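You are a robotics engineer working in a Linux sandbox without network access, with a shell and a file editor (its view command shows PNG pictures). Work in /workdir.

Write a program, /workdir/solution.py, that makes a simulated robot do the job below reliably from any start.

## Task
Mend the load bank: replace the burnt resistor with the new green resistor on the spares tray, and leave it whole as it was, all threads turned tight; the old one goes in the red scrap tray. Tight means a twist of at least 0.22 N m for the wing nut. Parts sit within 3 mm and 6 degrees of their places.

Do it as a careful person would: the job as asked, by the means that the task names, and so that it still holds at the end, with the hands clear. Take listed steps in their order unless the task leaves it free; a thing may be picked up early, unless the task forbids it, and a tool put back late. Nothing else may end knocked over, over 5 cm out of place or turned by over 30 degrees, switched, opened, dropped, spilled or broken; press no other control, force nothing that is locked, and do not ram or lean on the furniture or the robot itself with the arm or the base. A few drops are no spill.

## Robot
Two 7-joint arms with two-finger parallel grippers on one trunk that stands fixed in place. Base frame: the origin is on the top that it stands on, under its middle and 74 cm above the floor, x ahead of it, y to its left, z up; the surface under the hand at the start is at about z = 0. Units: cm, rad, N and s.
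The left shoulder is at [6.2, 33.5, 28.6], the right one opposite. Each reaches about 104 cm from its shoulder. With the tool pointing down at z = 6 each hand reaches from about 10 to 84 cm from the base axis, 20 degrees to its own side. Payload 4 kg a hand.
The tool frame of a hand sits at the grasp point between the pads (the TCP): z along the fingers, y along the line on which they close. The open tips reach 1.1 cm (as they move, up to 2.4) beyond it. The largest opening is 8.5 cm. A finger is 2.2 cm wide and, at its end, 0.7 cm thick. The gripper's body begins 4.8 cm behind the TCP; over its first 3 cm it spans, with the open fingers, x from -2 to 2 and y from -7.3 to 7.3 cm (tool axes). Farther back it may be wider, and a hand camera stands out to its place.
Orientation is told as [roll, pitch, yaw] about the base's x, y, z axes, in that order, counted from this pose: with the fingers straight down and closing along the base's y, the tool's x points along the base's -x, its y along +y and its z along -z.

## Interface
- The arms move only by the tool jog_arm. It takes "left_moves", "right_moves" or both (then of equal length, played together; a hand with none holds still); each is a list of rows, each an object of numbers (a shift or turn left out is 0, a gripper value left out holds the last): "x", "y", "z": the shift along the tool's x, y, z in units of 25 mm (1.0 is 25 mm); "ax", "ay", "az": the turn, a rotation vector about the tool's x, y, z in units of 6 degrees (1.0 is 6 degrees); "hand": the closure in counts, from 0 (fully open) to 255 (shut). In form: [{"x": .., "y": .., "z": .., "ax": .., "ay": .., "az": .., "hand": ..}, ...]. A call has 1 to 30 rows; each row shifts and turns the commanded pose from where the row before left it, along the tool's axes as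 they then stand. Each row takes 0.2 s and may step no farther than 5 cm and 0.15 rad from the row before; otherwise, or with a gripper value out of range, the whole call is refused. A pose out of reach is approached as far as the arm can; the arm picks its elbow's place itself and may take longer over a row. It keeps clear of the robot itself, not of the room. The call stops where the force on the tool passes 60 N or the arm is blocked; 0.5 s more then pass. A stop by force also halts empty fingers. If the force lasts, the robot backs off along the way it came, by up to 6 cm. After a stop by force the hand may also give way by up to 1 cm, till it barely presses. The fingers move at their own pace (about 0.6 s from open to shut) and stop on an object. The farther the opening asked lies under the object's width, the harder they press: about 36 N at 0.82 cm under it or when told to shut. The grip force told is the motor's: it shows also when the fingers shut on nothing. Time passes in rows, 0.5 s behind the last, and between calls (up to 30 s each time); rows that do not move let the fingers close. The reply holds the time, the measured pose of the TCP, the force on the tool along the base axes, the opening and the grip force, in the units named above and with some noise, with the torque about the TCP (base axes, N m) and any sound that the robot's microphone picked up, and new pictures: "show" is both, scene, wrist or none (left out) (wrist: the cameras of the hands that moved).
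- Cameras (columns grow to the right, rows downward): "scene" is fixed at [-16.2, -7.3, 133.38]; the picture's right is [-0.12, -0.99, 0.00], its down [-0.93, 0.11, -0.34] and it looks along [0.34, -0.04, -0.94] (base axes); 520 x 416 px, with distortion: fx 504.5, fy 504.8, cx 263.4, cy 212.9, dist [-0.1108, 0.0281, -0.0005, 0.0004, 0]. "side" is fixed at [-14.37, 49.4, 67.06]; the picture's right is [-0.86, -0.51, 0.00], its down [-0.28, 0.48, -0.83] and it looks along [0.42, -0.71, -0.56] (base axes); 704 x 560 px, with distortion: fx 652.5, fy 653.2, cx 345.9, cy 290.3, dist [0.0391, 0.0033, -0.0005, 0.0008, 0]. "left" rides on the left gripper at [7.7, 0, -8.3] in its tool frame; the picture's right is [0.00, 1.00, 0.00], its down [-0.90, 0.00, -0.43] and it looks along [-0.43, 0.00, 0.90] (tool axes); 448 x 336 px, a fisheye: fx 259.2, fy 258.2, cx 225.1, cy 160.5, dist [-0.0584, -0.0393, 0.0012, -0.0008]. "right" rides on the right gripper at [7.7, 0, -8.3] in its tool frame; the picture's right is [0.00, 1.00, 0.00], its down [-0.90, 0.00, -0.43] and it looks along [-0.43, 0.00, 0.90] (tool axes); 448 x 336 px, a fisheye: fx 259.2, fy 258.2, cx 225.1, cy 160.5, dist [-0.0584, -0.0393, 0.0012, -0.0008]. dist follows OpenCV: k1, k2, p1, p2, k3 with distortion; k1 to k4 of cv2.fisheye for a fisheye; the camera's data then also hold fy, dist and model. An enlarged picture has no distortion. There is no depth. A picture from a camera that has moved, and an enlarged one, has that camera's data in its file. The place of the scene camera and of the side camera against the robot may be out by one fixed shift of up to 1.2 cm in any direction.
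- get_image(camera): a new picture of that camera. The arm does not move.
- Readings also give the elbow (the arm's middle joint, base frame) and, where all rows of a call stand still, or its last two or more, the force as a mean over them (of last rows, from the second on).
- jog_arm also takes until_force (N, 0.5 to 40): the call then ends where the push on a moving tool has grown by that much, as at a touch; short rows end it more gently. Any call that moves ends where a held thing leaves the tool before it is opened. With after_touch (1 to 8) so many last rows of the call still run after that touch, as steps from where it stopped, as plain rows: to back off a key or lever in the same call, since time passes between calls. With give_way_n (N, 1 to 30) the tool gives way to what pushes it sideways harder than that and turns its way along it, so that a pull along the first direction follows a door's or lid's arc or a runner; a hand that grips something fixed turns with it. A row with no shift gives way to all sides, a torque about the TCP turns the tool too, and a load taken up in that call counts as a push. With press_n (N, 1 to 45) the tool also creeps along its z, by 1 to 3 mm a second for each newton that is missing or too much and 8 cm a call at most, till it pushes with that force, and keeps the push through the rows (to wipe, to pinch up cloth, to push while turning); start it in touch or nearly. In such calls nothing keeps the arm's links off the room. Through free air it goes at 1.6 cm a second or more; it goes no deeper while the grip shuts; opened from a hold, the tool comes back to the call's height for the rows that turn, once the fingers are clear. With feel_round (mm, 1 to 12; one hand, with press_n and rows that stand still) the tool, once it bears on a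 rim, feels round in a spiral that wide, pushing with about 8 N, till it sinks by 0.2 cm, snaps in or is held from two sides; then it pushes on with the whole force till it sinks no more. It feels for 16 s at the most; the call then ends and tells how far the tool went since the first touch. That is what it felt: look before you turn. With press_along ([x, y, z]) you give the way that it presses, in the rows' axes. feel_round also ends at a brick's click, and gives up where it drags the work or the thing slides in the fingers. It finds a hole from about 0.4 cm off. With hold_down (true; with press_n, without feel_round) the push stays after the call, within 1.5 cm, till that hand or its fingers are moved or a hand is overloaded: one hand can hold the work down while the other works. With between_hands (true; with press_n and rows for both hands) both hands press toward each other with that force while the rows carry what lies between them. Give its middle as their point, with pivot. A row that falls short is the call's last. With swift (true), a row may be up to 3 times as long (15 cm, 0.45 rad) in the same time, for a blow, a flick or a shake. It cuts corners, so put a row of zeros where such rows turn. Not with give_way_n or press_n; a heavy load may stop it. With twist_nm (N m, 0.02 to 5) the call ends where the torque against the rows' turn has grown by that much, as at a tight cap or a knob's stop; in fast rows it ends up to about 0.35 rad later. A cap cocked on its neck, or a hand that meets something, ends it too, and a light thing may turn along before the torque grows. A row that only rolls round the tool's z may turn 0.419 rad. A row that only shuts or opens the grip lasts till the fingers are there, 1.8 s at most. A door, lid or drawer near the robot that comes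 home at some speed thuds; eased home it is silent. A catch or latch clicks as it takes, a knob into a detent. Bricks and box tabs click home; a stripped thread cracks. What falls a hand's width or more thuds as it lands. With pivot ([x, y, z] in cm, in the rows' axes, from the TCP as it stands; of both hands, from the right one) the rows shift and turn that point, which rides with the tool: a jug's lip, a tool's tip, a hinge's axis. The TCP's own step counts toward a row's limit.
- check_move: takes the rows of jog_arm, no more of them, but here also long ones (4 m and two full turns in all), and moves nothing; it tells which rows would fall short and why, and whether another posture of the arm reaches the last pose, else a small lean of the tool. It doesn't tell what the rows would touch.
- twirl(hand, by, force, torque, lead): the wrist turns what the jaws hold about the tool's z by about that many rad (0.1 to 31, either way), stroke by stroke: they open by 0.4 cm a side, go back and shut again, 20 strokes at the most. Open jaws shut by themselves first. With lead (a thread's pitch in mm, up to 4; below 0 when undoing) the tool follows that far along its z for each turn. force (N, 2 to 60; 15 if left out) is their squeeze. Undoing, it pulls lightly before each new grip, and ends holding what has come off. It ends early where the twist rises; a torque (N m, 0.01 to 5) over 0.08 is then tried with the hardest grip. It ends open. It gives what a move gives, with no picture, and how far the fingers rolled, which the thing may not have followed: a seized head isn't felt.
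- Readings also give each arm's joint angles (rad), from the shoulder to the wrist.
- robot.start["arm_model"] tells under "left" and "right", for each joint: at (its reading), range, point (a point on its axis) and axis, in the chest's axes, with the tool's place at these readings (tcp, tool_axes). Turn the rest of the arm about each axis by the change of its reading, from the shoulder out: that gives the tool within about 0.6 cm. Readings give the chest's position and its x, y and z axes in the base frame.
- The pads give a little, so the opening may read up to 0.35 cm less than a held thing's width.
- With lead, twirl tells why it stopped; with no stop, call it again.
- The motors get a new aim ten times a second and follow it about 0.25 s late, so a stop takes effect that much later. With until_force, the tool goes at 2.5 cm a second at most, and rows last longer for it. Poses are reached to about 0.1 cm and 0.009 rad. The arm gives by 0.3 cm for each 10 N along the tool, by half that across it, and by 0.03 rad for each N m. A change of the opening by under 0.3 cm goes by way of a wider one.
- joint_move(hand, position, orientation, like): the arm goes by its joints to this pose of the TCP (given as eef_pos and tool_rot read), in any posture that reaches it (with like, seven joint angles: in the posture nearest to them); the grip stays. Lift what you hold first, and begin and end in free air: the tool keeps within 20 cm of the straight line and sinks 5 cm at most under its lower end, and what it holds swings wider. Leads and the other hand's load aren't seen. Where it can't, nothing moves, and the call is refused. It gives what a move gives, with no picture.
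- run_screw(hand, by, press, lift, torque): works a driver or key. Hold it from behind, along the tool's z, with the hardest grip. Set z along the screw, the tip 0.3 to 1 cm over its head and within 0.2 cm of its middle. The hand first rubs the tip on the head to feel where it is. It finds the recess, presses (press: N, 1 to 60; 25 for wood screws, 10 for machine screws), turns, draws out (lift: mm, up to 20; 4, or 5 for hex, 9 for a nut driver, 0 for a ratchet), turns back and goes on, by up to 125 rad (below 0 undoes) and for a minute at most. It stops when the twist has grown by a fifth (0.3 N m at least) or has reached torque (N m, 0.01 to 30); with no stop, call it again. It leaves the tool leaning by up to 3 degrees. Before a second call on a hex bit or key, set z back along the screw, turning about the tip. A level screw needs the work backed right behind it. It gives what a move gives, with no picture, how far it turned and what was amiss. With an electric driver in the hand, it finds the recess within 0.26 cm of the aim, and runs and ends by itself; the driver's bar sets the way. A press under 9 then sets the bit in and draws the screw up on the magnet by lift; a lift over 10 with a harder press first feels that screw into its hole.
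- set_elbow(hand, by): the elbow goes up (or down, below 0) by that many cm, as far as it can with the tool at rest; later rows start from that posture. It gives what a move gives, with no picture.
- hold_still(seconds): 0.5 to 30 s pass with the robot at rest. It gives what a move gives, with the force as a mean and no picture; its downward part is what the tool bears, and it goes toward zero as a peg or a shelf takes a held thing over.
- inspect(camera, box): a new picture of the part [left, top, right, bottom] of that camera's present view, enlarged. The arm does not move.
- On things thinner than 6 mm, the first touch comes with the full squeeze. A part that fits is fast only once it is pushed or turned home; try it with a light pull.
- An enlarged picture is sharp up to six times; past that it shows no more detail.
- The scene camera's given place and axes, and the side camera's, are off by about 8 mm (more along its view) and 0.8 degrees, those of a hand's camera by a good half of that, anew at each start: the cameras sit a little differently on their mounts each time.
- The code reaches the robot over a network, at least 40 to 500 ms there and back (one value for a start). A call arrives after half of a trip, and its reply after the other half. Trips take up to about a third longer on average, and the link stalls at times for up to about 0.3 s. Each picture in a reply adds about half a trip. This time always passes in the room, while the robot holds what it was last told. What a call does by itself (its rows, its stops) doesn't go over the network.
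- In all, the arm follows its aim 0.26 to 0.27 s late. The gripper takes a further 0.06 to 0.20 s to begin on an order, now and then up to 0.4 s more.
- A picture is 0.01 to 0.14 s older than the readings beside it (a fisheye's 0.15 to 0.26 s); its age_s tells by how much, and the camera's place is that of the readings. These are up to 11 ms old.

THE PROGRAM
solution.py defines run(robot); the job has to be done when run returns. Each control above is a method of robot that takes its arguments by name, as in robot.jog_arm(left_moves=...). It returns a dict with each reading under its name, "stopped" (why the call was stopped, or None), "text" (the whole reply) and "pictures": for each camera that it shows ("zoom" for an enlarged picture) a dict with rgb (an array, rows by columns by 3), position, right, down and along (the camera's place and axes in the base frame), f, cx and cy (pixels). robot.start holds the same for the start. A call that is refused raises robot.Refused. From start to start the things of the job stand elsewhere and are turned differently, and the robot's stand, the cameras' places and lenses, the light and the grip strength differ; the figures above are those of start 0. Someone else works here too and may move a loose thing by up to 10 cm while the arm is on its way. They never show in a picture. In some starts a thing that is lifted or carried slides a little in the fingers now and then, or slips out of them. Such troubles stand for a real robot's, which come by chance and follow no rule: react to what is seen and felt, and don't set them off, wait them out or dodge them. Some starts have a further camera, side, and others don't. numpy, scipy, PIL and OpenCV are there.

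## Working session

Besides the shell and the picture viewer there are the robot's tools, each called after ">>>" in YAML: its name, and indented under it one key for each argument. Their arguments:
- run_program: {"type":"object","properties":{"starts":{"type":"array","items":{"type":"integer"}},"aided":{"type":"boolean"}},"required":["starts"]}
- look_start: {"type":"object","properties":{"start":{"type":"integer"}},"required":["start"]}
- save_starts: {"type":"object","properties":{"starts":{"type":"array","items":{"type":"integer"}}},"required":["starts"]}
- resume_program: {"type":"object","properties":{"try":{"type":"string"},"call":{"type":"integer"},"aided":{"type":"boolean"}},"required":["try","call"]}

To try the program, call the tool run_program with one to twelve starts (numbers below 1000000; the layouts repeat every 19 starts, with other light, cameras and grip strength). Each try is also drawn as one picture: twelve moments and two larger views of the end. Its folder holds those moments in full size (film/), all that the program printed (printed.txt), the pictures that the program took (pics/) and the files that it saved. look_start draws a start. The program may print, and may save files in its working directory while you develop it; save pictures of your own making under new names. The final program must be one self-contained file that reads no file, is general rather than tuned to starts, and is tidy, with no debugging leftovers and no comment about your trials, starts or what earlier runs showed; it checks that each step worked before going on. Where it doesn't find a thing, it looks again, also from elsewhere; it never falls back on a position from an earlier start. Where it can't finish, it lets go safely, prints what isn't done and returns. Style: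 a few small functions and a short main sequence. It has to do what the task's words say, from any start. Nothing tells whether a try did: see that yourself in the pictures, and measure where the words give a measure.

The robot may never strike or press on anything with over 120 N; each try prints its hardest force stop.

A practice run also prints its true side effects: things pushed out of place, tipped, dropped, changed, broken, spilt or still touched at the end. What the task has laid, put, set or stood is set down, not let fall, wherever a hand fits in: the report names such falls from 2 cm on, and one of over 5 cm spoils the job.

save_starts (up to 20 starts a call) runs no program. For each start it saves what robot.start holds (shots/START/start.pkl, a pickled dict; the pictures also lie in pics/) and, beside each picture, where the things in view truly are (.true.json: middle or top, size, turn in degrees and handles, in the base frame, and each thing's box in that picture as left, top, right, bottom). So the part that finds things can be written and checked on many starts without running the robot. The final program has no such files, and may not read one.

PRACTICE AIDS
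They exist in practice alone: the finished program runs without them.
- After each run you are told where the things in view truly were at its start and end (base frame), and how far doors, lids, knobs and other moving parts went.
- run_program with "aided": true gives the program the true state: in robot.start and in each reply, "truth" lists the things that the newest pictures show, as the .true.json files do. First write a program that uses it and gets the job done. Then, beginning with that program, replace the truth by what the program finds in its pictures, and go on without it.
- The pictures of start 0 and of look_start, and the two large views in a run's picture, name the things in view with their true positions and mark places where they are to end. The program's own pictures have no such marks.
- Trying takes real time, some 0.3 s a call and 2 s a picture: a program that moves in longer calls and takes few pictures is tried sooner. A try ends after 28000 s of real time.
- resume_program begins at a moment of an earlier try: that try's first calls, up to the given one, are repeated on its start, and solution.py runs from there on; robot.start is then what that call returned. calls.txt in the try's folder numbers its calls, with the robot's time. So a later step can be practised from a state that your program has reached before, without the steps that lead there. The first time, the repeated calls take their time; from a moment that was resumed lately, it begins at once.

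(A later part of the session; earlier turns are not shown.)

```bash
cd /workdir && cat src/c_arm.py src/d_bench.py
```

```text
# ---------------------------------------------------------------- the arm

class Stuck(Exception):
    """A step did not work."""


class Arm:
    """One arm. Its poses are those of the TCP with z up the hand and x toward the hand camera."""

    def __init__(self, robot, side):
        self.robot, self.side, self.reply = robot, side, robot.start
        self.lens, self.mount = robot.start["pictures"][side], np.eye(4)
        joints = robot.start["arm_model"][side]["point"]
        self.shoulder = np.add(robot.start["chest position"], [*joints[0][:2], joints[1][2]])
        self.camera = inv(self.pose) @ View(self.lens).told

    def read(self, name):
        return np.array(self.reply[f"{self.side}_{name}"])

    @property
    def pose(self):
        turn = Rotation.from_euler("xyz", self.read("tool_rot")).as_rotvec()
        return nudge([*self.read("eef_pos"), *turn]) @ pose(yaw=pi)

    def bearing(self, T):
        """The heading at which the wrist is in the middle of its range: camera away from the shoulder."""
        x, y, _ = T[:3, 3] - self.shoulder
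        return np.arctan2(y, x)

    def wound(self, T):
        """How far the wrist is turned from the middle of its range at this pose."""
        return wrap(heading(T) - self.bearing(T))

    def jog(self, rows, **options):
        """Play rows; returns why they were stopped, if they were."""
        for i in range(0, len(rows), 30):
            self.reply = self.robot.jog_arm(**{f"{self.side}_moves": rows[i:i + 30]}, **options)
            if self.reply["stopped"]:
                break
        if "left the tool" in (self.reply["stopped"] or ""):
            raise Stuck("the part slipped out of the fingers")
        return self.reply["stopped"]

    def rows(self, goal, step=4.0):
        """Rows along the straight line to a pose; the wrist turns the way it has room for."""
        start, wrist = self.pose, self.read("joint angles")[6]
        turn = self.wound(goal) - wrist - wrap(self.wound(start) - wrist) + wrap(self.bearing(goal) - self.bearing(start))
        leans = [Rotation.from_matrix((pose(yaw=-heading(T)) @ T)[:3, :3]).as_rotvec() for T in (start, goal)]
        shift, lean = goal[:3, 3] - start[:3, 3], leans[1] - leans[0]
        count = int(max(norm(shift) / step, (abs(turn) + norm(lean)) / 0.14)) + 1
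        path = [pose(*start[:3, 3] + s * shift, heading(start) + s * turn) @ nudge([0, 0, 0, *leans[0] + s * lean])
                for s in np.linspace(0, 1, count + 1)]
        return [row(inv(a) @ b) for a, b in zip(path, path[1:])]

    def reaches(self, goal):
        """Go straight to a pose; tells whether the arm got there."""
        stopped = self.jog(self.rows(goal) + [{}])
        if stopped:
            raise Stuck(f"the arm was held up: {stopped}")
        return norm(self.pose[:3, 3] - goal[:3, 3]) < 1 and abs(wrap(heading(self.pose) - heading(goal))) < 0.1

    def go(self, goal):
        if not self.reaches(goal):
            raise Stuck(f"the arm does not reach {goal[:3, 3].round()}")

    def unwind(self):
        """High over the table, take the posture in which the arm's joints have most room."""
        self.reaches(raised(self.pose, 40))
        like = [self.bearing(self.pose), 0, 0, 1.8, 0, 1.3, self.wound(self.pose)]
        try:
            self.reply = self.robot.joint_move(hand=self.side, position=self.read("eef_pos").tolist(),
                                               orientation=self.read("tool_rot").tolist(), like=list(map(float, like)))
        except self.robot.Refused as reason:
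            raise Stuck(f"the arm cannot change its posture: {reason}")

    def travel(self, goal):
        """Rise to the goal's height and cross over to it, well clear of the shoulder."""
        stops = [raised(self.pose, goal[2, 3])] if self.pose[2, 3] < goal[2, 3] - 1.5 else []
        swing = wrap(self.bearing(goal) - self.bearing(self.pose))
        if abs(swing) > 1:
            x, y, _ = apply(pose(*self.shoulder, self.bearing(goal) - swing / 2), [30, 0, 0])
            stops.append(pose(x, y, max(self.pose[2, 3], goal[2, 3]), heading(self.pose) + swing / 2))
        for stop in stops + [goal]:
            if not self.reaches(stop):
                self.unwind()
                self.go(stop)

    def feel(self, goal, step=0.5, force=4.0):
        """Move gently to a pose unless something is met on the way; tells whether it was."""
        met = self.jog(self.rows(goal, step), until_force=force)
        if not met and norm(self.pose[:3, 3] - goal[:3, 3]) > 1:
            raise Stuck(f"the arm does not reach {goal[:3, 3].round()}")
        return bool(met)

    def feel_round(self):
        """Press lightly downward and feel round for the opening."""
        self.jog([{}] * 2, press_n=8, feel_round=3, press_along=(self.pose[2, :3] * [-1, 1, 1]).tolist())

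    def settle(self, goal, point=(0, 0, 0)):
        """Work off the last of the miss at a pose, judged sideways at a point that rides with the hand."""
        for _ in range(4):
            miss = inv(self.pose) @ goal
            if norm((apply(goal, point) - apply(self.pose, point))[:2]) < 0.06 and abs(miss[2, 3]) < 0.15:
                break
            self.jog([row(miss, 0.7), {}])

    def open(self, width):
        self.jog([grip_row(width)])

    def roll(self, angle, width=None, lead=0.0, **options):
        """Set the opening and turn the hand about its own axis; returns why it was stopped, if it was."""
        count = int(abs(angle) / 0.41) + 1
        rows = [row(pose(z=lead * angle / count / (2 * pi), yaw=angle / count))] * count
        return self.jog(rows if width is None else [grip_row(width)] + rows, **options)

    def twist(self):
        """The torque on the hand about the upright, as the mean of a few readings."""
        moments = [self.robot.hold_still(seconds=0.5)[f"{self.side}_moment"] for _ in range(4)]
        return np.mean(moments, 0)[2]

    def view(self, picture):
        return View(picture, self.pose, placed(gripper(self.read("grip_width")), self.pose), self.mount)

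    def glance(self):
        """The hand camera's whole picture."""
        return self.view(self.robot.get_image(camera=self.side)["pictures"][self.side])

    def look(self, points):
        """An enlarged picture of these points."""
        told = self.pose @ self.camera
        lens = dict(self.lens, **dict(zip(("right", "down", "along", "position"), told[:3].T)))
        uv, size = self.view(lens).project(points), np.array(lens["rgb"].shape[1::-1])
        half = np.clip(np.ptp(uv, axis=0).max() / 2 + 8, 38, 150)
        middle = np.clip((uv.min(0) + uv.max(0)) / 2, half, size - half)
        frame = [int(edge) for edge in (*middle - half, *middle + half)]
        return self.view(self.robot.inspect(camera=self.side, box=frame)["pictures"]["zoom"])


def row(move, part=1.0):
    """A jog row for a move given in the hand's frame, or for a part of it."""
    turn = Rotation.from_matrix(move[:3, :3]).as_rotvec(degrees=True)
    values = part * np.r_[move[:3, 3] / 2.5, turn / 6] * [1, -1, -1, 1, -1, -1]
    return dict(zip(("x", "y", "z", "ax", "ay", "az"), values.tolist()))


def grip_row(width):
    return {"hand": float(np.clip(255 * (1 - width / 8.5), 0, 255))}


def gripper(width):
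    """The shapes of the fingers and the body at this opening, in the hand's frame."""
    tip, half = 2.3 - 1.3 * (width / 8.5) ** 2.5, width / 2
    shapes = [box((7.5, 7.5, 6), z=10)]
    for side in (-1, 1):
        shapes += [box((2.4, 0.75, 3.8), 0, side * (half + 0.375), 1.9 - tip),
                   box((2.0, 1.0, 3.6), 0, side * (half + 1.0), 2.2 - tip),
                   box((3.6, 4.4, 6.0), 0, side * (half + 2.2), 6.3 - tip)]
    return shapes


PALM_AND_CAMERA = [box((4, 8, 2), z=5.8), box((7, 8, 2), 7, 0, 6.5)]


# ---------------------------------------------------------------- the parts and the bench

@dataclasses.dataclass(eq=False)
class Part:
    """A thing of the job: how it looks, how it is gripped, and where it is."""
    name: str
    shapes: list
    cues: list                  # colours, and the points of the part that show them
    period: float               # the turn after which its body looks the same; 0 if it is round
    grip: float = 0.0           # the TCP's height above its foot
    width: float = 0.0          # between the pads
    opening: float = 0.0
    angles: tuple = (0.0,)      # the hand's headings on it, each also half a turn on
    lugs: tuple = ()
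    seat: np.ndarray = None     # its pose in the whole bank
    holder: object = None       # the bank or the arm, if it rides with one
    local: np.ndarray = None    # its pose on the holder; None until it is found

    @property
    def pose(self):
        return self.holder.pose @ self.local if self.holder else self.local

    @property
    def found(self):
        return self.local is not None and getattr(self.holder, "found", True)

    def put(self, T, holder=None):
        self.holder, self.local = holder, inv(holder.pose) @ T if holder else T

    @property
    def body(self):
        return self.shapes + list(self.lugs)

    def size(self):
        """Half its length, half its width, and its height."""
        return np.abs(outline(self.body, [0, 0, 100], 0.5)[0]).max(0)

    @property
    def bounds(self):
        return [box(self.size * [2, 2, 1], z=self.size[2] / 2)]


def new_nut():
    cues = [("grey", lattice(1, 0, 0.5, 1)), ("mat", circle(2.8, 0))]
    return Part("wing nut", NUT, cues, pi, grip=2.6, width=1.35, opening=4.6)


def new_bush():
    cues = [("pale", circle(1.6, 1.8)), ("mat", circle(4.2, 0))]
    return Part("ceramic bush", BUSH, cues, 0, grip=2.8, width=4.4, opening=6.2, angles=np.arange(8) * pi / 8)


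def new_resistor(name):
    cues = [("pale", circle(1.7, 11)), ("green", np.outer((2, 3.5, 5, 6.5), (0, 0, 1))), ("mat", circle(8.5, 0))]
    return Part(name, TUBE, cues, 0, grip=10.8, width=3.95, opening=5.8, angles=np.linspace(-0.8, 0.8, 7), lugs=LUGS)


BANK_CUES = [("dark", border(8, 4, 1.3)), ("mat", border(10.5, 6.5)), ("mat", border(12, 8)),
             ("grey", np.vstack([circle(1.2, 14.5, x) for x in RODS]))]
TRAY_CUES = [("red", np.vstack([border(7, 4.5, 3.5), border(8, 5.5, 3.5)])),
             ("not_red", np.vstack([border(9.5, 7, 3), border(10.5, 8, 3)]))]
BAR_CUES = [("grey", lattice(6, 0, 1, 1)), ("mat", border(8.5, 3))]
ABOVE_BANK = ROD_TOP + 2.5


class Bench:
    """The robot and all that is known of the things before it."""

    def __init__(self, robot):
        self.robot, self.arm, self.idle = robot, Arm(robot, "right"), Arm(robot, "left")
        self.bank, self.tray = Part("load bank", BASE, BANK_CUES, pi), Part("scrap tray", TRAY, TRAY_CUES, pi)
        self.bar = Part("clamp bar", BAR, BAR_CUES, pi, grip=2.55, width=2.2, opening=4.2)
        self.nuts, self.bush, self.other_bush = [new_nut(), new_nut()], new_bush(), new_bush()
        self.burnt, self.sound, self.spare = (new_resistor(f"{kind} resistor") for kind in ("burnt", "sound", "new"))
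        self.parts = [self.bank, self.tray, self.bar, *self.nuts, self.bush, self.other_bush,
                      self.burnt, self.sound, self.spare]
        self.views, self.clutter, self.mat = [], np.zeros((0, 3)), np.zeros((0, 3))
        x, y, _ = self.arm.shoulder
        self.trunk = [drum(7.3, 0, 14), drum(2.5, 14, 24, -1)]
        self.trunk += placed([drum(5.5, 0, 35)], pose(x, y)) + placed([drum(5.5, 0, 35)], pose(x, -y))
        self.assemble(RODS[0])

    def assemble(self, rod):
        """Note the bank as whole, with the burnt resistor on this rod."""
        seats = {self.nuts[0]: pose(rod, 0, BAR_TOP), self.nuts[1]: pose(-rod, 0, BAR_TOP), self.bar: pose(z=14.5),
                 self.bush: pose(rod, 0, 12.7), self.other_bush: pose(-rod, 0, 12.7),
                 self.burnt: pose(rod, 0, 2.4, -pi / 2), self.sound: pose(-rod, 0, 2.4, -pi / 2)}
        for part, seat in seats.items():
            part.holder, part.local, part.seat = self.bank, seat, seat
        self.spare.seat = self.burnt.seat

    def whole(self, part):
        """A part's shapes with those of the parts on it, in its own frame."""
        return part.shapes + [s for other in self.parts if other.holder is part for s in placed(other.body, other.local)]

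    def around(self, *parts):
        """The shapes of all things that have been found, but for these parts and what they hold."""
        others = [p for p in self.parts if p not in parts and (p.holder or p) not in parts and p.found]
        return [shape for other in others for shape in placed(other.body, other.pose)]

    def room(self, places, but=None):
        """Each place's distance from the nearest thing that has been found standing on the table."""
        standing = [p for p in self.parts if p.found and not p.holder and p is not but]
        return gaps(places + [0, 0, 50], [shape for p in standing for shape in placed(p.bounds, p.pose)])

    def held(self):
        return next((part for part in self.parts if part.holder is self.arm), None)

    def glance(self):
        """The hand camera's whole picture, less what the held part hides."""
        view, part = self.arm.glance(), self.held()
        view.fingers += placed(part.bounds, part.pose) if part else []
        return view

    def chart(self):
        """Note how high unknown things may stand: all is taken as filled that was never seen against the mat."""
        cells, levels = lattice(50, 90, 1.5) + [40, 0, 0], np.array([0, 3, 6, 10, 15, 22, 27])
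        points = cells[:, None] + np.outer(levels, (0, 0, 1))
        free = sum(sample(view.colours["mat"], view.project(points)) > 0.9 for view in self.views) > 0
        cells[:, 2] = np.where(free.any(1), levels[free.argmax(1)], 36)
        self.clutter = cells[(cells[:, 2] > 0) & (self.room(cells) > 2.5)]
        self.mat = cells[cells[:, 2] == 0]

    def rating(self, part=None, load=()):
        """A function that tells how ill a hand's pose suits the arm and its surroundings; inf if it cannot be."""
        arm, opening = self.arm, part.opening if part else 8.5
        solid = outline(self.around(part, arm) + self.trunk, [0, 0, 1000], 1.0)[0]
        if self.burnt.holder is self.bank and self.tray.found:
            solid = np.vstack([solid, apply(self.tray.pose, circle(3.5, 12))])
        hand = gripper(opening) + PALM_AND_CAMERA + list(load)

        def rate(G):
            low, high = (norm(apply(T, [0, 0, 31]) - arm.shoulder) for T in (G, raised(G, max(G[2, 3], carry_height(part)))))
            if abs(arm.wound(G)) > 2.2 or low < 25.3 or high > 71:
                return np.inf
            near = [gaps(p[norm(p[:, :2] - G[:2, 3], axis=1) < 25], placed(hand, G)) for p in (solid, self.clutter)]
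            if (near[0] < 0.3).any():
                return np.inf
            crowding = sum((np.maximum(3 - gap, 0) ** 2).sum() for gap in near)
            return 0.03 * crowding + 0.3 * arm.wound(G) ** 2 + 6 * norm(G[:2, 2]) + 0.5 * max(27 - low, high - 69, 0)

        return rate


def carry_height(part):
    """The TCP's height at which the fingers and this part pass over the bank."""
    return ABOVE_BANK + max(part.grip if part else 0, 2.7)


def headings(arm, places):
    """Upright poses at these places, at several headings within the wrist's range."""
    return [pose(*place, arm.bearing(pose(*place)) + turn) for place in places for turn in np.linspace(-1.6, 1.6, 5)]


def cheapest(options, cost):
    """The option that costs least, or None if none can be."""
    costs = [cost(option) for option in options]
    return options[np.argmin(costs)] if costs and min(costs) < np.inf else None
```

```bash
cd /workdir && cat src/e_find.py
```

```text
# ---------------------------------------------------------------- finding the parts

SEEN = 0.45     # the share of its outline by which a part counts as seen


def turns_within(part, span):
    """The turns to try for a part whose rim may be out by span."""
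    step = 0.4 / part.size[0]
    count = int(min(span / 0.4, part.period / 2 / step))
    return np.arange(-count, count + 1) * step


def recognise(bench, part, T, view, span):
    """The pose near T at which the part best fits the picture, and the share of it that is seen there."""
    shapes, screens = bench.whole(part), bench.around(part)
    slack = [1, 1, 0, 0, 0, 0.2 * bool(part.period)]
    guesses = search(shapes, T, [view], span, turns_within(part, span), screens, count=2)
    T, seen = max((fit(shapes, guess, [view], slack, screens) for guess in guesses), key=lambda found: found[1])
    if part.lugs:
        screens = screens + placed(shapes, T)
        guesses = search(part.lugs, T, [view], 0, np.arange(0, 2 * pi, 0.06), screens, count=1)
        T = fit(part.lugs, guesses[0], [view], [0, 0, 0, 0, 0, 0.2], screens, reach=0.15)[0]
    return T, seen


def examine(bench, part, span=1.0, focus=None):
    """Look closely at a part where it should be, and correct its pose; tells whether it is there."""
    if part is bench.tray:
        places = lattice(span + 1, span + 1, 0.5) + part.pose[:3, 3]
        (seen, T), = spot(part.cues, [bench.glance()], places, turns_within(part, 99)[::2])
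        there = seen > 0.75
    else:
        x, y, z = part.size + [span, span, 0]
        points = apply(part.pose, np.vstack([border(x, y), border(x, y, z)]) if focus is None else focus)
        T, seen = recognise(bench, part, part.pose, bench.arm.look(points), span)
        there = seen > SEEN
    if there:
        part.put(T, part.holder)
    return there


def overlook(bench, place):
    """Bring the hand camera high over a place, or as near to it as is safe."""
    rate = bench.rating()
    options = headings(bench.arm, lattice(24, 24, 6, 33) + [*place[:2], 0])
    goal = cheapest(options, lambda G: rate(G) + 0.2 * norm(G[:2, 3] - place[:2]))
    if goal is not None:
        bench.arm.travel(goal)
    return goal is not None


def candidates(bench, part, views, middle):
    """The poses round about the middle at which the pictures show the part's colours, likeliest first."""
    places = lattice(42, 42, min(part.size[1] / 2.5, 1.5) + 0.3) + [*middle[:2], 0]
    places = places[bench.room(places, part) > 0]
    found = spot(part.cues, views, places, turns_within(part, 99)[::3], count=3)
    return [T for score, T in found if score > 0.45]


def seek(bench, part, middle, views=()):
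    """Find a part anew: in the pictures at hand, else from over the middle, else from further round about."""
    for place in [None] * bool(views) + [middle, *circle(20, 0) + middle]:
        if place is not None:
            if not overlook(bench, place):
                continue
            views = [bench.glance()]
        for T in candidates(bench, part, views, middle):
            part.put(T)
            if overlook(bench, T[:3, 3]) and examine(bench, part, span=3):
                return
    raise Stuck(f"the {part.name} cannot be found")


def locate(bench, part, focus=None):
    """Make sure of a part's place; tells whether it was still about where it had been."""
    before = part.pose
    if part.holder is bench.bank:
        stayed = locate(bench, bench.bank, about(part.local))
        return stayed and (part not in bench.nuts or sight_nut(bench, part))
    if examine(bench, part, 1.5, focus):
        return apart(before, part.pose) < 1.5 and abs(wrap(heading(part.pose) - heading(before), part.period or 2 * pi)) < 0.3
    seek(bench, part, before[:3, 3])
    return False


def about(seat):
    """The points to look at, in the bank's frame, for work at a seat."""
    x, _, z = seat[:3, 3]
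    return np.vstack([circle(4, z, x), circle(4, ROD_TOP, x)] if x else [border(8, 3, ROD_TOP)])


def sight_nut(bench, nut):
    """Correct how the wings of a nut on its rod point; tells whether the nut is there."""
    view, screens = bench.arm.look(apply(nut.pose, circle(2.5, 1))), bench.around(nut)
    guess = search(NUT, nut.pose, [view], 0.16, turns_within(nut, 99), screens, count=1)[0]
    T, seen = fit(NUT, guess, [view], [0.1, 0.1, 0.1, 0, 0, 0.2], screens, reach=0.15)
    nut.local = nut.local @ pose(yaw=heading(inv(nut.pose) @ T))
    if seen < SEEN:
        raise Stuck("the wing nut is not seen on its rod")
    return True


def sight_held(bench, part):
    """Correct how a part sits in the fingers."""
    arm, (x, y, z) = bench.arm, part.size
    view = arm.look(apply(part.pose, np.vstack([border(x, y), border(x, y, z)])))
    shapes = placed(part.body, part.local)
    T, seen = fit(shapes, arm.pose, [view], [0.2, 0.2, 0.05, 0.01, 0.02, 0.05])
    if seen < SEEN or abs(arm.read("grip_width") - part.width) > 0.4:
        raise Stuck(f"the {part.name} is not properly in the fingers")
    part.put(T @ part.local, arm)


def fixed_views(robot):
    cameras = [name for name in ("scene", "side") if name in robot.start["pictures"]]
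    return [View(robot.get_image(camera=name)["pictures"][name]) for name in cameras]


def guess_bank(bench, view):
    """Where a fixed camera's picture shows the bank best, and the share of it that is seen there."""
    shapes = [shape for shape in bench.whole(bench.bank) if norm(shape[1][:3, 0]) > 1.5]
    found = []
    for _, T in spot(BANK_CUES, [view], lattice(45, 80, 1.5) + [45, 0, 0], np.arange(12) * pi / 12, count=3):
        T = search(shapes, T, [view], 3, np.arange(-3, 4) * 0.07, count=1)[0]
        found.append(fit(shapes, T, [view], [1, 1, 0, 0, 0, 0.1]))
    return max(found, key=lambda found: found[1])


def find_bank(bench):
    """Find the bank roughly, take the idle arm out of the way, and bring the hand camera over the bank."""
    idle, bank = bench.idle, bench.bank
    bench.views = fixed_views(bench.robot)
    bench.chart()
    for view in bench.views:
        T, seen = guess_bank(bench, view)
        if seen > 0.48:
            bank.put(T)
            break
    if apart(idle.pose, T) < 45:
        idle.jog([row(inv(idle.pose) @ pose(30, 50, 35, heading(idle.pose)), 1 / 20)] * 20)
    if not bank.found or not overlook(bench, T[:3, 3]) or not examine(bench, bank, span=4):
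        seek(bench, bank, bench.arm.pose[:3, 3])


def walk_round(bench):
    """Enlarged pictures of the bank from several sides; the whole pictures are kept for the chart."""
    arm, rate, close = bench.arm, bench.rating(), []
    for turn, x, y, z in ((0, 4, 0, 36), (-1.6, 0, 7, 27), (-1.6, 0, -7, 27), (0, -4, 0, 24), (1.6, 0, 7, 27), (1.6, 0, -7, 27)):
        goal = pose(*bench.bank.pose[:2, 3], z, arm.bearing(bench.bank.pose) + turn) @ pose(x, y)
        if rate(goal) < np.inf:
            arm.jog(arm.rows(goal) + [{}] * 2)
            close.append(arm.look(apply(bench.bank.pose, np.vstack([border(9, 5), border(7, 2, 17)]))))
            bench.views.append(arm.glance())
    return close


def calibrate(bench, views):
    """Solve for the bank's pose and the hand camera's mount together."""
    shapes, T = bench.whole(bench.bank), bench.bank.pose
    shifts = np.concatenate([(search(shapes, T, [view], 3, count=1)[0] - T)[:2, 3] for view in views])
    causes = np.vstack([np.c_[np.eye(2), -view.tool[:2, :2]] for view in views])
    shift = least_squares(lambda x: np.r_[causes @ x - shifts, x / 10], np.zeros(4), loss="soft_l1", f_scale=0.2).x
    T = pose(*shift[:2]) @ T
    for view in views:
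        view.mount = pose(*shift[2:]) @ view.mount
    for reach in (0.6, 0.2):
        T, seen = fit(shapes, T, views, [1, 1, 0, 0, 0, 0.1], reach=reach, calibrate=True)
    if seen < SEEN or len(views) < 3:
        raise Stuck("the load bank is not seen well enough")
    bench.bank.put(T)
    for seer in (bench.arm, *bench.views):
        seer.mount = views[0].mount


def survey(bench):
    """Learn the hand camera's mount from the bank, tell the resistors apart, and find the tray and the spare."""
    find_bank(bench)
    arm, bank, bench.views = bench.arm, bench.bank, []
    views = walk_round(bench)
    calibrate(bench, views)
    shapes, T = bench.whole(bank), bank.pose
    lugs = placed(LUGS, bench.burnt.seat) + placed(LUGS, bench.sound.seat)
    bodies = [shape for shape in placed(shapes, T) if norm(shape[1][:3, 1]) > 0.1]
    bank.put(max((T, T @ pose(yaw=pi)), key=lambda T: fit(lugs, T, views, [0.05, 0.05, 0, 0, 0, 0], bodies, 0.05)[1]))
    coats = {x: apply(bank.pose, np.vstack([circle(2.05, z, x) for z in np.arange(4.5, 11.6, 0.5)])) for x in RODS}
    bench.assemble(min(RODS, key=lambda x: share(views, "green", coats[x], bodies)))
    for view in fixed_views(bench.robot):
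        seen_at, seen = guess_bank(bench, view)
        if seen > 0.48 and apart(seen_at, bank.pose) < 5:
            view.mount = pose(*(bank.pose - seen_at)[:3, 3])
            bench.views.append(view)
    bench.chart()
    for part in (bench.tray, bench.spare):
        seek(bench, part, bank.pose[:3, 3], bench.views)
        bench.views.append(arm.glance())
    bench.chart()
```

```bash
cd /workdir && cat src/f_work.py; cat dev/hook.py; cat dev/vt.py; cat dev/ed.py; cat dev/lg.sh
```

```text
# ---------------------------------------------------------------- handling the parts

def hover(G, height):
    """The pose back along the hand at this height."""
    return G @ pose(z=max(height - G[2, 3], 0) / G[2, 2])


def choose_grip(bench, part, goals=()):
    """The hand's best pose on a part, in the part's frame; if it can be, one that also serves at one of the goals."""
    rate = bench.rating(part)
    leans = [0] if part in bench.nuts else np.radians([0, 8, -8, 16, -16, 24, -24, 31])
    grips = [pose(0, 0, part.grip, angle + half, lean) for lean in leans for angle in part.angles for half in (0, pi)]
    grip = cheapest(grips, lambda grip: rate(part.pose @ grip) + min([rate(T @ grip) for T in goals] + [100]))
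    if grip is None:
        raise Stuck(f"the hand cannot get at the {part.name}")
    return grip


def approach(bench, part, goals=()):
    """Bring the open fingers round a part, where a look from above has just shown it."""
    arm = bench.arm
    arm.open(part.opening)
    for _ in range(5):
        grip = choose_grip(bench, part, goals)
        if apart(arm.pose, part.pose @ grip) > 0.5 or arm.pose[2, 3] > carry_height(None):
            arm.travel(hover(part.pose @ grip, carry_height(None) + 1))
        before = part.pose
        if locate(bench, part) and abs(wrap(heading(part.pose) - heading(before))) < 0.5:
            if not arm.feel(part.pose @ grip):
                return arm.settle(part.pose @ grip)
            arm.go(hover(arm.pose, carry_height(None) + 1))
    raise Stuck(f"the fingers do not get round the {part.name}")


def grasp(bench, part, goals=()):
    arm = bench.arm
    approach(bench, part, goals)
    arm.open(part.width - 1)
    if abs(arm.read("grip_width") - part.width) > 0.4:
        arm.open(part.opening)
        raise Stuck(f"the fingers do not hold the {part.name}")
    part.put(part.pose, arm)


def lift(bench, part):
    """Draw the held part straight up until it is clear of the bank; if it holds fast, let go of it."""
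    arm, start = bench.arm, bench.arm.pose
    on_bank = bench.room(part.pose[None, :3, 3], bench.tray)[0] == 0 and part.pose[2, 3] > 1.5
    for _ in range(4):
        if not arm.feel(raised(start, carry_height(part) if on_bank else start[2, 3] + 2.5), force=7):
            return
    arm.feel(start, step=0.15)
    release(bench, part, bench.bank if on_bank else None)
    raise Stuck(f"the {part.name} does not come off")


def lower(bench, part, T, entry):
    """Let the held part down to a pose, with care from the entry's height on; tells whether it bears there."""
    arm, above = bench.arm, raised(T, entry + 0.7) @ inv(part.local)
    if arm.pose[2, 3] < above[2, 3] + 0.5 or not arm.feel(above):
        arm.settle(above, part.local[:3, 3])
        return arm.feel(pose(z=-0.6) @ T @ inv(part.local), step=0.15) and bears(part, T)
    return False


def bears(part, T):
    return abs(part.pose[2, 3] - T[2, 3]) < 0.28


def release(bench, part, holder=None):
    """Let go of the held part where it is, and draw the hand back."""
    arm = bench.arm
    part.put(pose(*part.pose[:3, 3], heading(part.pose)), holder)
    arm.open(part.opening)
    arm.go(hover(arm.pose, carry_height(None) + 1))


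def set_down(bench, part, places, is_free):
    """Stand the held part at the best of the places (a function), once a look from above shows it free."""
    arm = bench.arm
    for _ in range(5):
        rate = bench.rating(part, placed(part.bounds, part.local))
        options = [T @ pose(yaw=-heading(inv(part.local))) for T in headings(arm, places())]
        T = cheapest(options, lambda T: rate(T @ inv(part.local)) + 0.08 * apart(T, bench.bank.pose))
        if T is None:
            break
        above = raised(T @ inv(part.local), carry_height(part))
        arm.travel(above)
        if is_free(T):
            sight_held(bench, part)
            lower(bench, part, T, T[2, 3])
            if part.pose[2, 3] < T[2, 3] + 0.45:
                release(bench, part)
                part.put(raised(part.pose, T[2, 3]))
                return
            arm.go(above)
        bench.mat = bench.mat[norm(bench.mat - T[:3, 3], axis=1) > 4]
    raise Stuck(f"there is no place to set the {part.name} down")


def park(bench, part):
    """Stand the held part on a free place of the mat."""
    def places():
        return bench.mat[norm(bench.mat - bench.bank.pose[:3, 3], axis=1) < 35][::4]

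    def is_free(T):
        points, views = apply(T, lattice(*part.size[:2] + 2, 0.7)), [bench.glance()]
        return share(views, "any", points) - share(views, "mat", points) < 0.12

    set_down(bench, part, places, is_free)
    locate(bench, part)


def mount(bench, part, seat):
    """Thread the held part onto its rod and down to this pose in the bank's frame."""
    arm, bank = bench.arm, bench.bank
    for _ in range(4):
        above = raised(bank.pose @ seat @ inv(part.local), carry_height(part))
        arm.travel(pose(yaw=heading(above)) @ pose(-4, 2.5) @ pose(yaw=-heading(above)) @ above)
        if not locate(bench, bank, about(seat)):
            continue
        sight_held(bench, part)
        T = bank.pose @ seat
        arm.go(raised(T, ROD_TOP + 0.7) @ inv(part.local))
        if lower(bench, part, T, SPIGOT_TOP if part.lugs else ROD_TOP):
            return
        for _ in range(2):
            arm.feel_round()
            if bears(part, T):
                return
        lift(bench, part)
    raise Stuck(f"the {part.name} does not go into its place")


# ---------------------------------------------------------------- the wing nuts

LOOSE = 1.9     # the opening at which the fingers drive a nut by its wings and leave its hub free
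PLAY = 0.6      # the angle by which the wings then trail the hand
TIGHT = 0.32    # N m


def turn_nut(bench, nut, angle, width=None, **options):
    """Turn the hand at a nut on its rod and note where that takes the nut; tells whether the turn was stopped."""
    arm, before = bench.arm, bench.arm.wound(bench.arm.pose)
    stopped = arm.roll(angle, width, LEAD, **options)
    height = nut.local[2, 3] + LEAD * (arm.wound(arm.pose) - before) / (2 * pi)
    trail = np.sign(angle) * PLAY * (width == LOOSE)
    nut.local = pose(nut.seat[0, 3], 0, height, heading(inv(bench.bank.pose) @ arm.pose) - trail)
    return bool(stopped)


def stroke(bench, nut, way):
    """Run the nut up (way 1) or down (way -1) by about half a turn; tells whether it resisted."""
    arm = bench.arm
    if way * arm.wound(arm.pose) > 0.8:
        arm.roll(-way * pi, nut.opening)
    G = pose(*nut.pose[:2, 3], np.clip(nut.pose[2, 3], BAR_TOP, THREAD_START) + nut.grip, heading(arm.pose))
    if norm((G - arm.pose)[:3, 3]) > 0.25:
        arm.settle(G)
    return turn_nut(bench, nut, way * pi / 2 - arm.wound(arm.pose), LOOSE, twist_nm=0.18)


def unscrew(bench, nut):
    """Run the nut up to the end of its thread, and a little further."""
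    approach(bench, nut)
    while not stroke(bench, nut, 1) and nut.local[2, 3] < THREAD_START + 0.025:
        pass
    nut.local = raised(nut.local, min(nut.local[2, 3], THREAD_START))


def run_down(bench, nut):
    """Start the held nut on its thread and run it down until it meets the bar."""
    nut.holder, nut.local = bench.bank, raised(nut.seat, THREAD_START)
    turn_nut(bench, nut, -2 - bench.arm.wound(bench.arm.pose), twist_nm=0.18)
    approach(bench, nut)
    while not stroke(bench, nut, -1):
        if nut.local[2, 3] < BAR_TOP - 0.25:
            nut.local = raised(nut.local, BAR_TOP)
            raise Stuck("the wing nut does not take the thread")
    if nut.local[2, 3] > BAR_TOP + 0.15:
        raise Stuck("the wing nut binds above the bar")
    nut.local = raised(nut.local, BAR_TOP)


def tighten(bench, nut):
    """Turn the seated nut on in small steps until it is tight, bearing down on it so that the bank stays put."""
    arm = bench.arm
    for _ in range(3):
        approach(bench, nut)
        arm.jog([grip_row(0), row(pose(z=-0.25))])
        while arm.wound(arm.pose) > -2.3:
            turn_nut(bench, nut, -0.12)
            if arm.read("moment")[2] > TIGHT and arm.twist() > TIGHT:
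                nut.local = raised(nut.local, BAR_TOP)
                arm.open(nut.opening)
                return arm.go(hover(arm.pose, carry_height(None) + 1))
    raise Stuck("the wing nut does not get tight")


# ---------------------------------------------------------------- the job

def take(bench, part, goals=()):
    """Pick a part up, unless it is in the hand already."""
    if part in bench.nuts and part.holder is bench.bank:
        unscrew(bench, part)
    if part.holder is not bench.arm:
        grasp(bench, part, goals)
    lift(bench, part)


def set_aside(bench, part):
    take(bench, part)
    park(bench, part)


def scrap(bench, part):
    take(bench, part)
    set_down(bench, part, lambda: [apply(bench.tray.pose, [0, 0, 0.5])], lambda T: locate(bench, bench.tray))
    locate(bench, part)


def fit_in(bench, part, seats):
    """Pick a part up and mount it at the handiest of these seats, changing the grip on the way if need be."""
    for _ in range(3):
        take(bench, part, [bench.bank.pose @ seat for seat in seats])
        rate = bench.rating(part)
        seat = cheapest(seats, lambda seat: rate(bench.bank.pose @ seat @ inv(part.local)))
        if seat is not None:
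            return mount(bench, part, seat)
        park(bench, part)
    raise Stuck(f"the hand cannot bring the {part.name} to its place")


def install(bench, part):
    turns = [0] if part.lugs else np.arange(0, 2 * pi, part.period or pi / 2)
    fit_in(bench, part, [part.seat @ pose(yaw=turn) for turn in turns])
    release(bench, part, bench.bank)
    part.local = part.seat


def screw_on(bench, nut):
    fit_in(bench, nut, [raised(nut.seat, THREAD_START) @ pose(yaw=turn) for turn in np.arange(8) * pi / 4])
    run_down(bench, nut)


def recover(bench):
    """Get the hand up and clear after a step has failed, and note a part that it has lost."""
    arm, part = bench.arm, bench.held()
    if part and abs(arm.read("grip_width") - part.width) > 0.4:
        part.put(pose(*part.pose[:2, 3], 0, heading(part.pose)))
        part = None
    if not part:
        arm.open(max(arm.read("grip_width"), 4.6))
        arm.feel(hover(arm.pose, carry_height(None) + 1), force=15)
    if abs(arm.read("joint angles")[0]) > 2.9 and not part:
        arm.unwind()


def persist(bench, step, *parts):
    """Do a step, if need be at the second or third go."""
    for _ in range(2):
        try:
            return step(bench, *parts)
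        except Stuck as trouble:
            print(f"trying again: {trouble}")
            recover(bench)
    return step(bench, *parts)


def run(robot):
    bench = Bench(robot)
    first, second = bench.nuts
    persist(bench, survey)
    for part in (first, second, bench.bar, bench.bush):
        persist(bench, set_aside, part)
    persist(bench, scrap, bench.burnt)
    for part in (bench.spare, bench.bush, bench.bar):
        persist(bench, install, part)
    for nut in (second, first):
        persist(bench, screw_on, nut)
        persist(bench, tighten, nut)
    persist(bench, tighten, second)


# ================= DEV HOOK
import pickle, time, traceback
np.set_printoptions(precision=2, suppress=True, linewidth=220)
_S=dict(f=None,n=0,b=None,depth=0,view=None,truth=None,t0=time.time())
def log(*a):
    if _S['f'] is None: _S['f']=open('log.txt','a')
    print(*a,file=_S['f'],flush=True)
def desc(T): return 'None' if T is None else f"{T[:3,3]} y{np.degrees(heading(T)):.1f} t{np.degrees(T[:2,2]).round(1)}"
def _t(): return _S['b'].arm.reply['t'] if _S['b'] else 0
def _state(b):
    ix=lambda h: None if h is None else 'arm' if h is b.arm else b.parts.index(h)
    return dict(parts=[(ix(p.holder),p.local,p.seat) for p in b.parts],mount=b.arm.mount,clutter=b.clutter)
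_bi=Bench.__init__
def _binit(self,robot): _bi(self,robot); _S['b']=self
Bench.__init__=_binit
_jog=Arm.jog
def _j(a,rows,**o):
    try: return _jog(a,rows,**o)
    finally:
        r=a.reply
        if 'feel_round' in o: log('   FR',[l for l in r['text'].split('\n') if ':' not in l[:24] or 'feel' in l or 'felt' in l])
        if o or r['stopped'] or abs(r[a.side+'_moment'][2])>.1 or 'out of reach' in r['text'] or (rows and 'hand' in rows[0]) or len(rows)>2:
            log(f"  {r['t']} {a.side[0]}jog{len(rows)} {o or ''} {desc(a.pose)} F={a.read('force')} Mz={a.read('moment')[2]} w={a.read('grip_width')} {(r['stopped'] or '')[:90]}{' OUT' if 'out of reach' in r['text'] else ''} {[l for l in r['text'].split(chr(10)) if 'sound' in l.lower() or 'hear' in l.lower()] or ''}")
Arm.jog=_j
def _keep(name,tag):
    f=getattr(Arm,name)
    def g(a,*x):
        v=f(a,*x); _S['n']+=1; _S['view']=_S['n']
        lens=dict(v.lens,rgb=cv2.imencode('.png',v.lens['rgb'])[1])
        pickle.dump(dict(pic=lens,truth=a.reply.get('truth'),tool=v.tool,w=a.read('grip_width'),state=_state(_S['b']),t=a.reply['t'],by=traceback.extract_stack(limit=2)[0].name),open(f"v{_S['n']:03d}.pkl",'wb'))
        return v
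    setattr(Arm,name,g)
_keep('look','z'); _keep('glance','g')
_settle=Arm.settle
def _s(a,goal,point=(0,0,0),**k):
    t=a.reply['t']; _settle(a,goal,point,**k); log(f"  {a.reply['t']} settle {a.reply['t']-t:.1f}s miss {apply(a.pose,point)-apply(goal,point)} F={a.read('force')}")
Arm.settle=_s
_un=Arm.unwind
def _u(a):
    log('  unwind from',a.read('joint angles')); _un(a); log('  ',a.reply['t'],'unwound',a.read('joint angles'),desc(a.pose))
Arm.unwind=_u
_tw=Arm.twist
def _w(a):
    m=_tw(a); log(f"  twist {m:.3f} wound {np.degrees(a.wound(a.pose)):.1f}"); return m
Arm.twist=_w
_fit=fit
def fit(shapes,T,views,slack,*a,**k):
    R=_fit(shapes,T,views,slack,*a,**k); by=traceback.extract_stack(limit=3)
    by=by[1].name if not by[1].name.startswith('<') else by[0].name
    log(f"   fit v{_S['view']} {by} n{len(shapes)} seen {R[1]:.2f} d {desc(inv(T)@R[0])}"); return R
def _true(part):
    T=_S['b'].arm.reply.get('truth') or []; out=''
    for p in (part,_S['b'].bank):
        if p is None or not p.found: continue
        c=[t for t in T if p.name.replace('new','green') in t['name'] and 'centre' in t and 'leaf' not in t['name']]
        if c:
            t=min(c,key=lambda t:norm(t['centre']-apply(p.pose,[0,0,p.size[2]/2]))); out+=f" {p.name[:9]} {t['centre']} y{t['yaw']} t{t.get('tilt')}"
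    return out
def _trace(name):
    f=globals()[name]
    def g(bench,*a,**k):
        part=a[0] if a and isinstance(a[0],Part) else None; c=time.process_time()
        tag=f"{name} {part.name if part else ''}"
        if name not in QUIET: log(f"{_t()} > {tag}")
        before=part.pose if part is not None and part.local is not None else None
        try: r=f(bench,*a,**k)
        except Stuck as e:
            if not hasattr(e,'told'): e.told=1; log(f"{_t()} STUCK in {tag}: {e}",_true(part))
            raise
        if name in('lower','stroke','sight_held','release','tighten','mount','grasp'): log(f"   true {name}",_true(part))
        if name in QUIET or name in('seek',):
            log(f"{_t()} = {tag} -> {desc(r) if isinstance(r,np.ndarray) else r}",*(['at',desc(part.pose),'d',desc(inv(before)@part.pose) if before is not None else '']+(['local',desc(part.local)] if part.holder else []) if part is not None and part.local is not None else []),f"cpu {time.process_time()-c:.1f}")
        return r
    globals()[name]=g
QUIET=('examine','sight_nut','sight_held','choose_grip','lower','stroke')
for _n in QUIET+('survey','seek','grasp','lift','park','mount','unscrew','run_down','tighten','set_aside','scrap','install','screw_on','release','recover'):
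    if _n in globals(): _trace(_n)
_run=run
def run(robot):
    try: _run(robot)
    except Exception: log(traceback.format_exc()); print('FAILED',traceback.format_exc()[-300:])
    b=_S['b']; log('END',_t(),f"real {time.time()-_S['t0']:.0f} cpu {time.process_time():.0f}"); print('END',_t())
import sys, glob, pickle, json, os, time
sys.path.insert(0,'/workdir/dev')
for f in sorted(glob.glob('/workdir/src/[a-y]_*.py')): exec(compile(open(f).read(),f,'exec'))
from montage import grid as mgrid
np.set_printoptions(precision=3, suppress=True, linewidth=200)
def load(f,mount=np.eye(4)):
    d=pickle.load(open(f,'rb')); T=np.eye(4); T[:3,:3]=d['R']; T[:3,3]=d['p']
    if T[2,2]<0: T=T@np.diag([1,-1,-1,1.])
    v=View(d['pic'],T,placed(gripper(float(d['w'])),T),mount); v.truth=d['truth']; v.w=float(d['w']); v.name=os.path.basename(f)[7:-4]; return v
class FakeRobot:
    def __init__(s,start): s.start=start
def bench_of(s=0): return Bench(FakeRobot(pickle.load(open(f'/workdir/shots/{s}/start.pkl','rb'))))
def setarm(b,T,w):
    b.arm.reply=dict(b.arm.reply,right_eef_pos=T[:3,3],right_tool_rot=Rotation.from_matrix((T@pose(yaw=pi))[:3,:3]).as_euler('xyz'),right_grip_width=w)
def vload(run,n):
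    """bench and view as they were when picture n of a run was taken"""
    f=glob.glob(f'/workdir/runs/{run}/v{n:03d}.pkl')[0]; d=pickle.load(open(f,'rb')); b=bench_of(); st=d['state']
    for p,(h,l,s) in zip(b.parts,st['parts']): p.holder=None if h is None else b.arm if h=='arm' else b.parts[h]; p.local=l; p.seat=s
    b.arm.mount=st['mount']; b.clutter=st['clutter']; setarm(b,d['tool'],d['w'])
    v=b.arm.view(dict(d['pic'],rgb=cv2.imdecode(d['pic']['rgb'],1))); v.truth=d['truth']; v.name=f"{run.split('start')[-1]} v{n} {d['by']}"; v.by=d['by']; v.t=d['t']
    b.arm.look=lambda *a:v; b.arm.glance=lambda:v
    return b,v
def vlist(run,by=None):
    out=[]
    for f in sorted(glob.glob(f'/workdir/runs/{run}/v[0-9]*.pkl')):
        if by is None or pickle.load(open(f,'rb'))['by'] in by: out.append(int(os.path.basename(f)[1:-4]))
    return out
def tr(v,name,near=None):
    c=[t for t in v.truth if t['name']==name]
    if near is not None: c.sort(key=lambda t:norm(np.array(t['centre'])-near))
    return c[0] if c else None
def overlay(v,shapes,screens=(),step=0.1,S=1,reach=None,label=''):
    im=cv2.resize(v.lens['rgb'][...,::-1],None,fx=S,fy=S,interpolation=cv2.INTER_CUBIC)
    if shapes:
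        p,uv,n,s=v.edges(shapes,list(screens),step)
        for u in (uv+.5)*S-.5: cv2.circle(im,tuple(np.round(u).astype(int).tolist()),0 if S<=1 else 1,(0,0,255),-1)
    cv2.putText(im,getattr(v,'name','')+' '+label,(3,14),0,.45,(0,255,255),1)
    return im
def save(ims,cols,name='a'): cv2.imwrite(f'/workdir/view/{name}.png',mgrid(ims,cols))
def desc(T): return 'None' if T is None else f"{T[:3,3]} yaw {np.degrees(heading(T)):.2f} tilt {np.degrees(T[:2,2])}"
def shot(s):
    st=pickle.load(open(f'/workdir/shots/{s}/start.pkl','rb')); T={}
    for f in glob.glob(f'/workdir/shots/{s}/pics/*.true.json'):
        for t in json.load(open(f))['things']:
            if t['name']=='green resistor' and t['centre'][2]>6: continue
            T[t['name']]=t
    return st,T
def mdesc(m): return f"{m[:3,3]} {np.degrees(Rotation.from_matrix(m[:3,:3]).as_rotvec())}"
def sub(f,a,b):
    f='/workdir/'+f; s=open(f).read(); assert s.count(a)==1,(f,a,s.count(a)); open(f,'w').write(s.replace(a,b))
def cut(f,a,z,b):
    f='/workdir/'+f; s=open(f).read(); i=s.index(a); j=s.index(z,i) if z else len(s); open(f,'w').write(s[:i]+b+s[j:])
sed -E 's/ +/ /g; s/\[ /[/g; s/ \]/]/g; s/t\[-?0\. -?0\.\]//g; s/-0\. /0 /g; s/0\. /0 /g;s/-?0\.\]/0]/g; s/([ [-])0\./\1./g' "$@" | cut -c1-${W:-200}
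```

```bash
cd /workdir && cat dev/exp3.py; ls runs; cat runs/017_start68/log.txt | grep -n -E "STUCK|> |choose_grip" | W=180 bash dev/lg.sh | tail -50
```

```text
def J(a,tag=''): log(f"{a.reply['t']:.0f}",tag,a.pose[:3,3].round(1),'J',a.read('joint angles'),'E',a.read('elbow').round(),'OUT' if 'out of reach' in a.reply['text'] else '',a.reply['stopped'] or '')
def JM(a,G):
    like=[a.bearing(G),0,0,1.8,0,1.3,a.wound(G)]
    rot=Rotation.from_matrix((G@pose(yaw=pi))[:3,:3]).as_euler('xyz')
    try: a.reply=a.robot.joint_move(hand='right',position=G[:3,3].tolist(),orientation=rot.tolist(),like=list(map(float,like))); J(a,'jm')
    except a.robot.Refused as e: log('refused',e)
def run(robot):
    b=Bench(robot); a=b.arm; J(a,'start')
    b.idle.jog([row(inv(b.idle.pose) @ pose(30, 50, 33, heading(b.idle.pose)), 1 / 20)] * 20)
    a.go(raised(a.pose,31))
    def P(r,bg,z,w=0): return pose(*apply(pose(*a.shoulder[:2],0,bg),[r,0,z]),bg+w)
    JM(a,P(30,.7,31)); log(a.reply['text'][-250:])
    k=int(robot.start['right_eef_pos'][2])%2
    for r,bg in (((17.5,.86),(26,.65)),((22,1.1),(32,1.0)))[k]:
        a.reaches(P(r,bg,23)); J(a,f'cart r{r}')
        JM(a,P(r,bg,23)); a.roll(-pi/2)
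        for i in range(3):
            a.roll(pi); J(a,'ccw'); a.roll(-pi); J(a,'cw')
        a.reply=robot.set_elbow(hand='right',by=30); J(a,'elbow')
        a.reaches(P(42,.9,23)); J(a,'cart out')
        a.reaches(P(52,1.27,30)); J(a,'cart tray')
        JM(a,P(30,.7,31))
002_start0
003_start0
004_start0
004_start12
004_start15
004_start3
005_start0
005_start12
006_start0
006_start12
006_start13
006_start6
007_start0
007_start12
007_start13
008_start0
009_start0
010_start0
011_start0
013_start19
013_start30
013_start31
013_start33
013_start34
013_start37
014_start0
014_start1
014_start11
014_start12
014_start15
014_start18
015_start0
016_start18
017_start57
017_start58
017_start59
017_start60
017_start62
017_start64
017_start68
017_start69
017_start71
017_start72
017_start73
017_start75
018_start0
018_start11
472:721.9 = examine new resistor -> True at [15.94 -27.06 0] y-62.0  d [-.06 .04 0] y-1.3  cpu 1.3
473:721.9 > grasp new resistor
475:724.1 = choose_grip new resistor -> [0 0 10.8] y45.8 t[20.6 21.2] at [15.94 -27.06 0] y-62.0  d [0 0 0] y0.0  cpu .1
479:725.3 = examine new resistor -> True at [15.98 -27.07 0] y-61.9  d [.02 .02 0] y0.0  cpu 1.7
484:735.6 > lift new resistor
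486:737.5 > park new resistor
490:744.5 = sight_held new resistor -> None at [15.99 -27.09 19.45] y-59.8 t[.4 -.1] d [-.04 -.02 .05] y1.0 t[.4 .2] local [5.49 0 -9.19] y-48.8 t[-29.2 -.1] cpu .2
495:757.8 = lower new resistor -> True at [16. -26.95 .05] y-60.3 t[.1 -.2] d [0 .18 -19.4] y-.5 t[-.1 -.3] local [5.49 0 -9.19] y-48.8 t[-29.2 -.1] cpu .0
496:757.8 > release new resistor
503:760.5 = examine new resistor -> True at [16.05 -26.98 0] y-61.3  d [.05 .03 0] y-1.0  cpu 1.4
504:760.5 > grasp new resistor
506:762.9 = choose_grip new resistor -> [0 0 10.8] y45.8 t[20.6 21.2] at [16.05 -26.98 0] y-61.3  d [0 0 0] y-.0  cpu .2
510:764.0 = examine new resistor -> True at [16.08 -26.96 0] y-61.1  d [0 .04 0] y0.2  cpu 1.4
515:775.4 > lift new resistor
517:777.2 > park new resistor
521:783.5 = sight_held new resistor -> None at [15.9 -26.95 19.41] y-61.6 t[.4 -.1] d [-.04 -.09 .08] y-.9 t[.2 .3] local [5.46 -.03 -9.21] y-51.1 t[-29.3 0] cpu .4
526:798.9 = lower new resistor -> True at [15.99 -27.03 .07] y-60.9 t[0 .2] d [.2 .13 -19.34] y0.7 t[-.4 -.2] local [5.46 -.03 -9.21] y-51.1 t[-29.3 0] cpu .1
527:798.9 > release new resistor
534:801.5 = examine new resistor -> True at [16.08 -27.01 0] y-60.2  d [.03 .09 0] y0.7  cpu 1.4
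535:801.5 STUCK in install new resistor: the hand cannot bring the new resistor to its place new resis [16.5, -27.6, 5.5] y30.0 t0 load bank [21.2, -14.3, 8.4] y-57.0 t0
536:801.5 > recover 
539:804.5 > install new resistor
540:804.5 > grasp new resistor
542:805.3 = choose_grip new resistor -> [0 0 10.8] y45.8 t[20.6 21.2] at [16.08 -27.01 0] y-60.2  d [0 0 0] y0.0  cpu .2
546:806.6 = examine new resistor -> True at [16.09 -27.02 0] y-59.9  d [.01 .01 0] y0.2  cpu 1.6
551:817.9 > lift new resistor
553:819.7 > park new resistor
557:825.9 = sight_held new resistor -> None at [15.92 -26.94 19.28] y-59.3 t[.3 -.4] d [-.04 -.06 .08] y1.1 t[.4 0] local [5.47 .06 -9.26] y-48.9 t[-29.3 -.6] cpu .3
562:840.4 = lower new resistor -> True at [15.87 -26.94 .07] y-60.8 t[.2 .1] d [.14 -.03 -19.21] y-1.5 t[-.5 .2] local [5.47 .06 -9.26] y-48.9 t[-29.3 -.6] cpu .0
563:840.4 > release new resistor
570:843.2 = examine new resistor -> True at [15.84 -26.96 0] y-62.0  d [.01 -.04 0] y-1.2  cpu 1.4
571:843.2 > grasp new resistor
573:845.4 = choose_grip new resistor -> [0 0 10.8] y45.8 t[20.6 21.2] at [15.84 -26.96 0] y-62.0  d [0 0 0] y0.0  cpu .2
577:846.6 = examine new resistor -> True at [15.94 -26.9 0] y-62.0  d [-.01 .12 0] y-.0  cpu 1.4
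582:856.7 > lift new resistor
584:858.5 > park new resistor
588:864.9 = sight_held new resistor -> None at [15.93 -27.03 19.37] y-62.0 t[.4 .1] d [-.01 -.12 .06] y-1.0 t[.1 .4] local [5.48 -.08 -9.21] y-51.4 t[-29.2 .4] cpu .4
593:877.3 = lower new resistor -> True at [16. -27.01 .1] y-61.1 t[.1 0] d [.05 .19 -19.26] y0.9 t[-.1 -.3] local [5.48 -.08 -9.21] y-51.4 t[-29.2 .4] cpu .0
594:877.3 > release new resistor
601:879.9 = examine new resistor -> True at [16.04 -27. 0] y-60.1  d [.01 .04 0] y1.0  cpu 1.3
602:879.9 > grasp new resistor
604:882.1 = choose_grip new resistor -> [0 0 10.8] y45.8 t[20.6 21.2] at [16.04 -27. 0] y-60.1  d [0 0 0] y0.0  cpu .1
608:883.3 = examine new resistor -> True at [16.08 -26.99 0] y-60.0  d [.01 .04 0] y0.1  cpu 3.0
613:898.0 > lift new resistor
615:899.8 > park new resistor
619:906.4 = sight_held new resistor -> None at [16.01 -27.05 19.32] y-59.3 t[.3 0] d [-.1 -.06 .06] y1.0 t[.4 .3] local [5.52 -.04 -9.27] y-48.8 t[-29.3 .2] cpu .2
624:919.8 = lower new resistor -> True at [16.06 -26.99 .07] y-60.2 t[-.5 -.2] d [.02 .15 -19.25] y-.9 t[-.2 -.8] local [5.52 -.04 -9.27] y-48.8 t[-29.3 .2] cpu .0
625:919.8 > release new resistor
632:922.5 = examine new resistor -> True at [16.12 -26.98 0] y-61.4  d [.02 .06 0] y-1.2  cpu 1.3
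633:922.5 STUCK in install new resistor: the hand cannot bring the new resistor to its place new resis [16.5, -27.6, 5.5] y29.0 t0 load bank [21.2, -14.3, 8.4] y-57.0 t0
```

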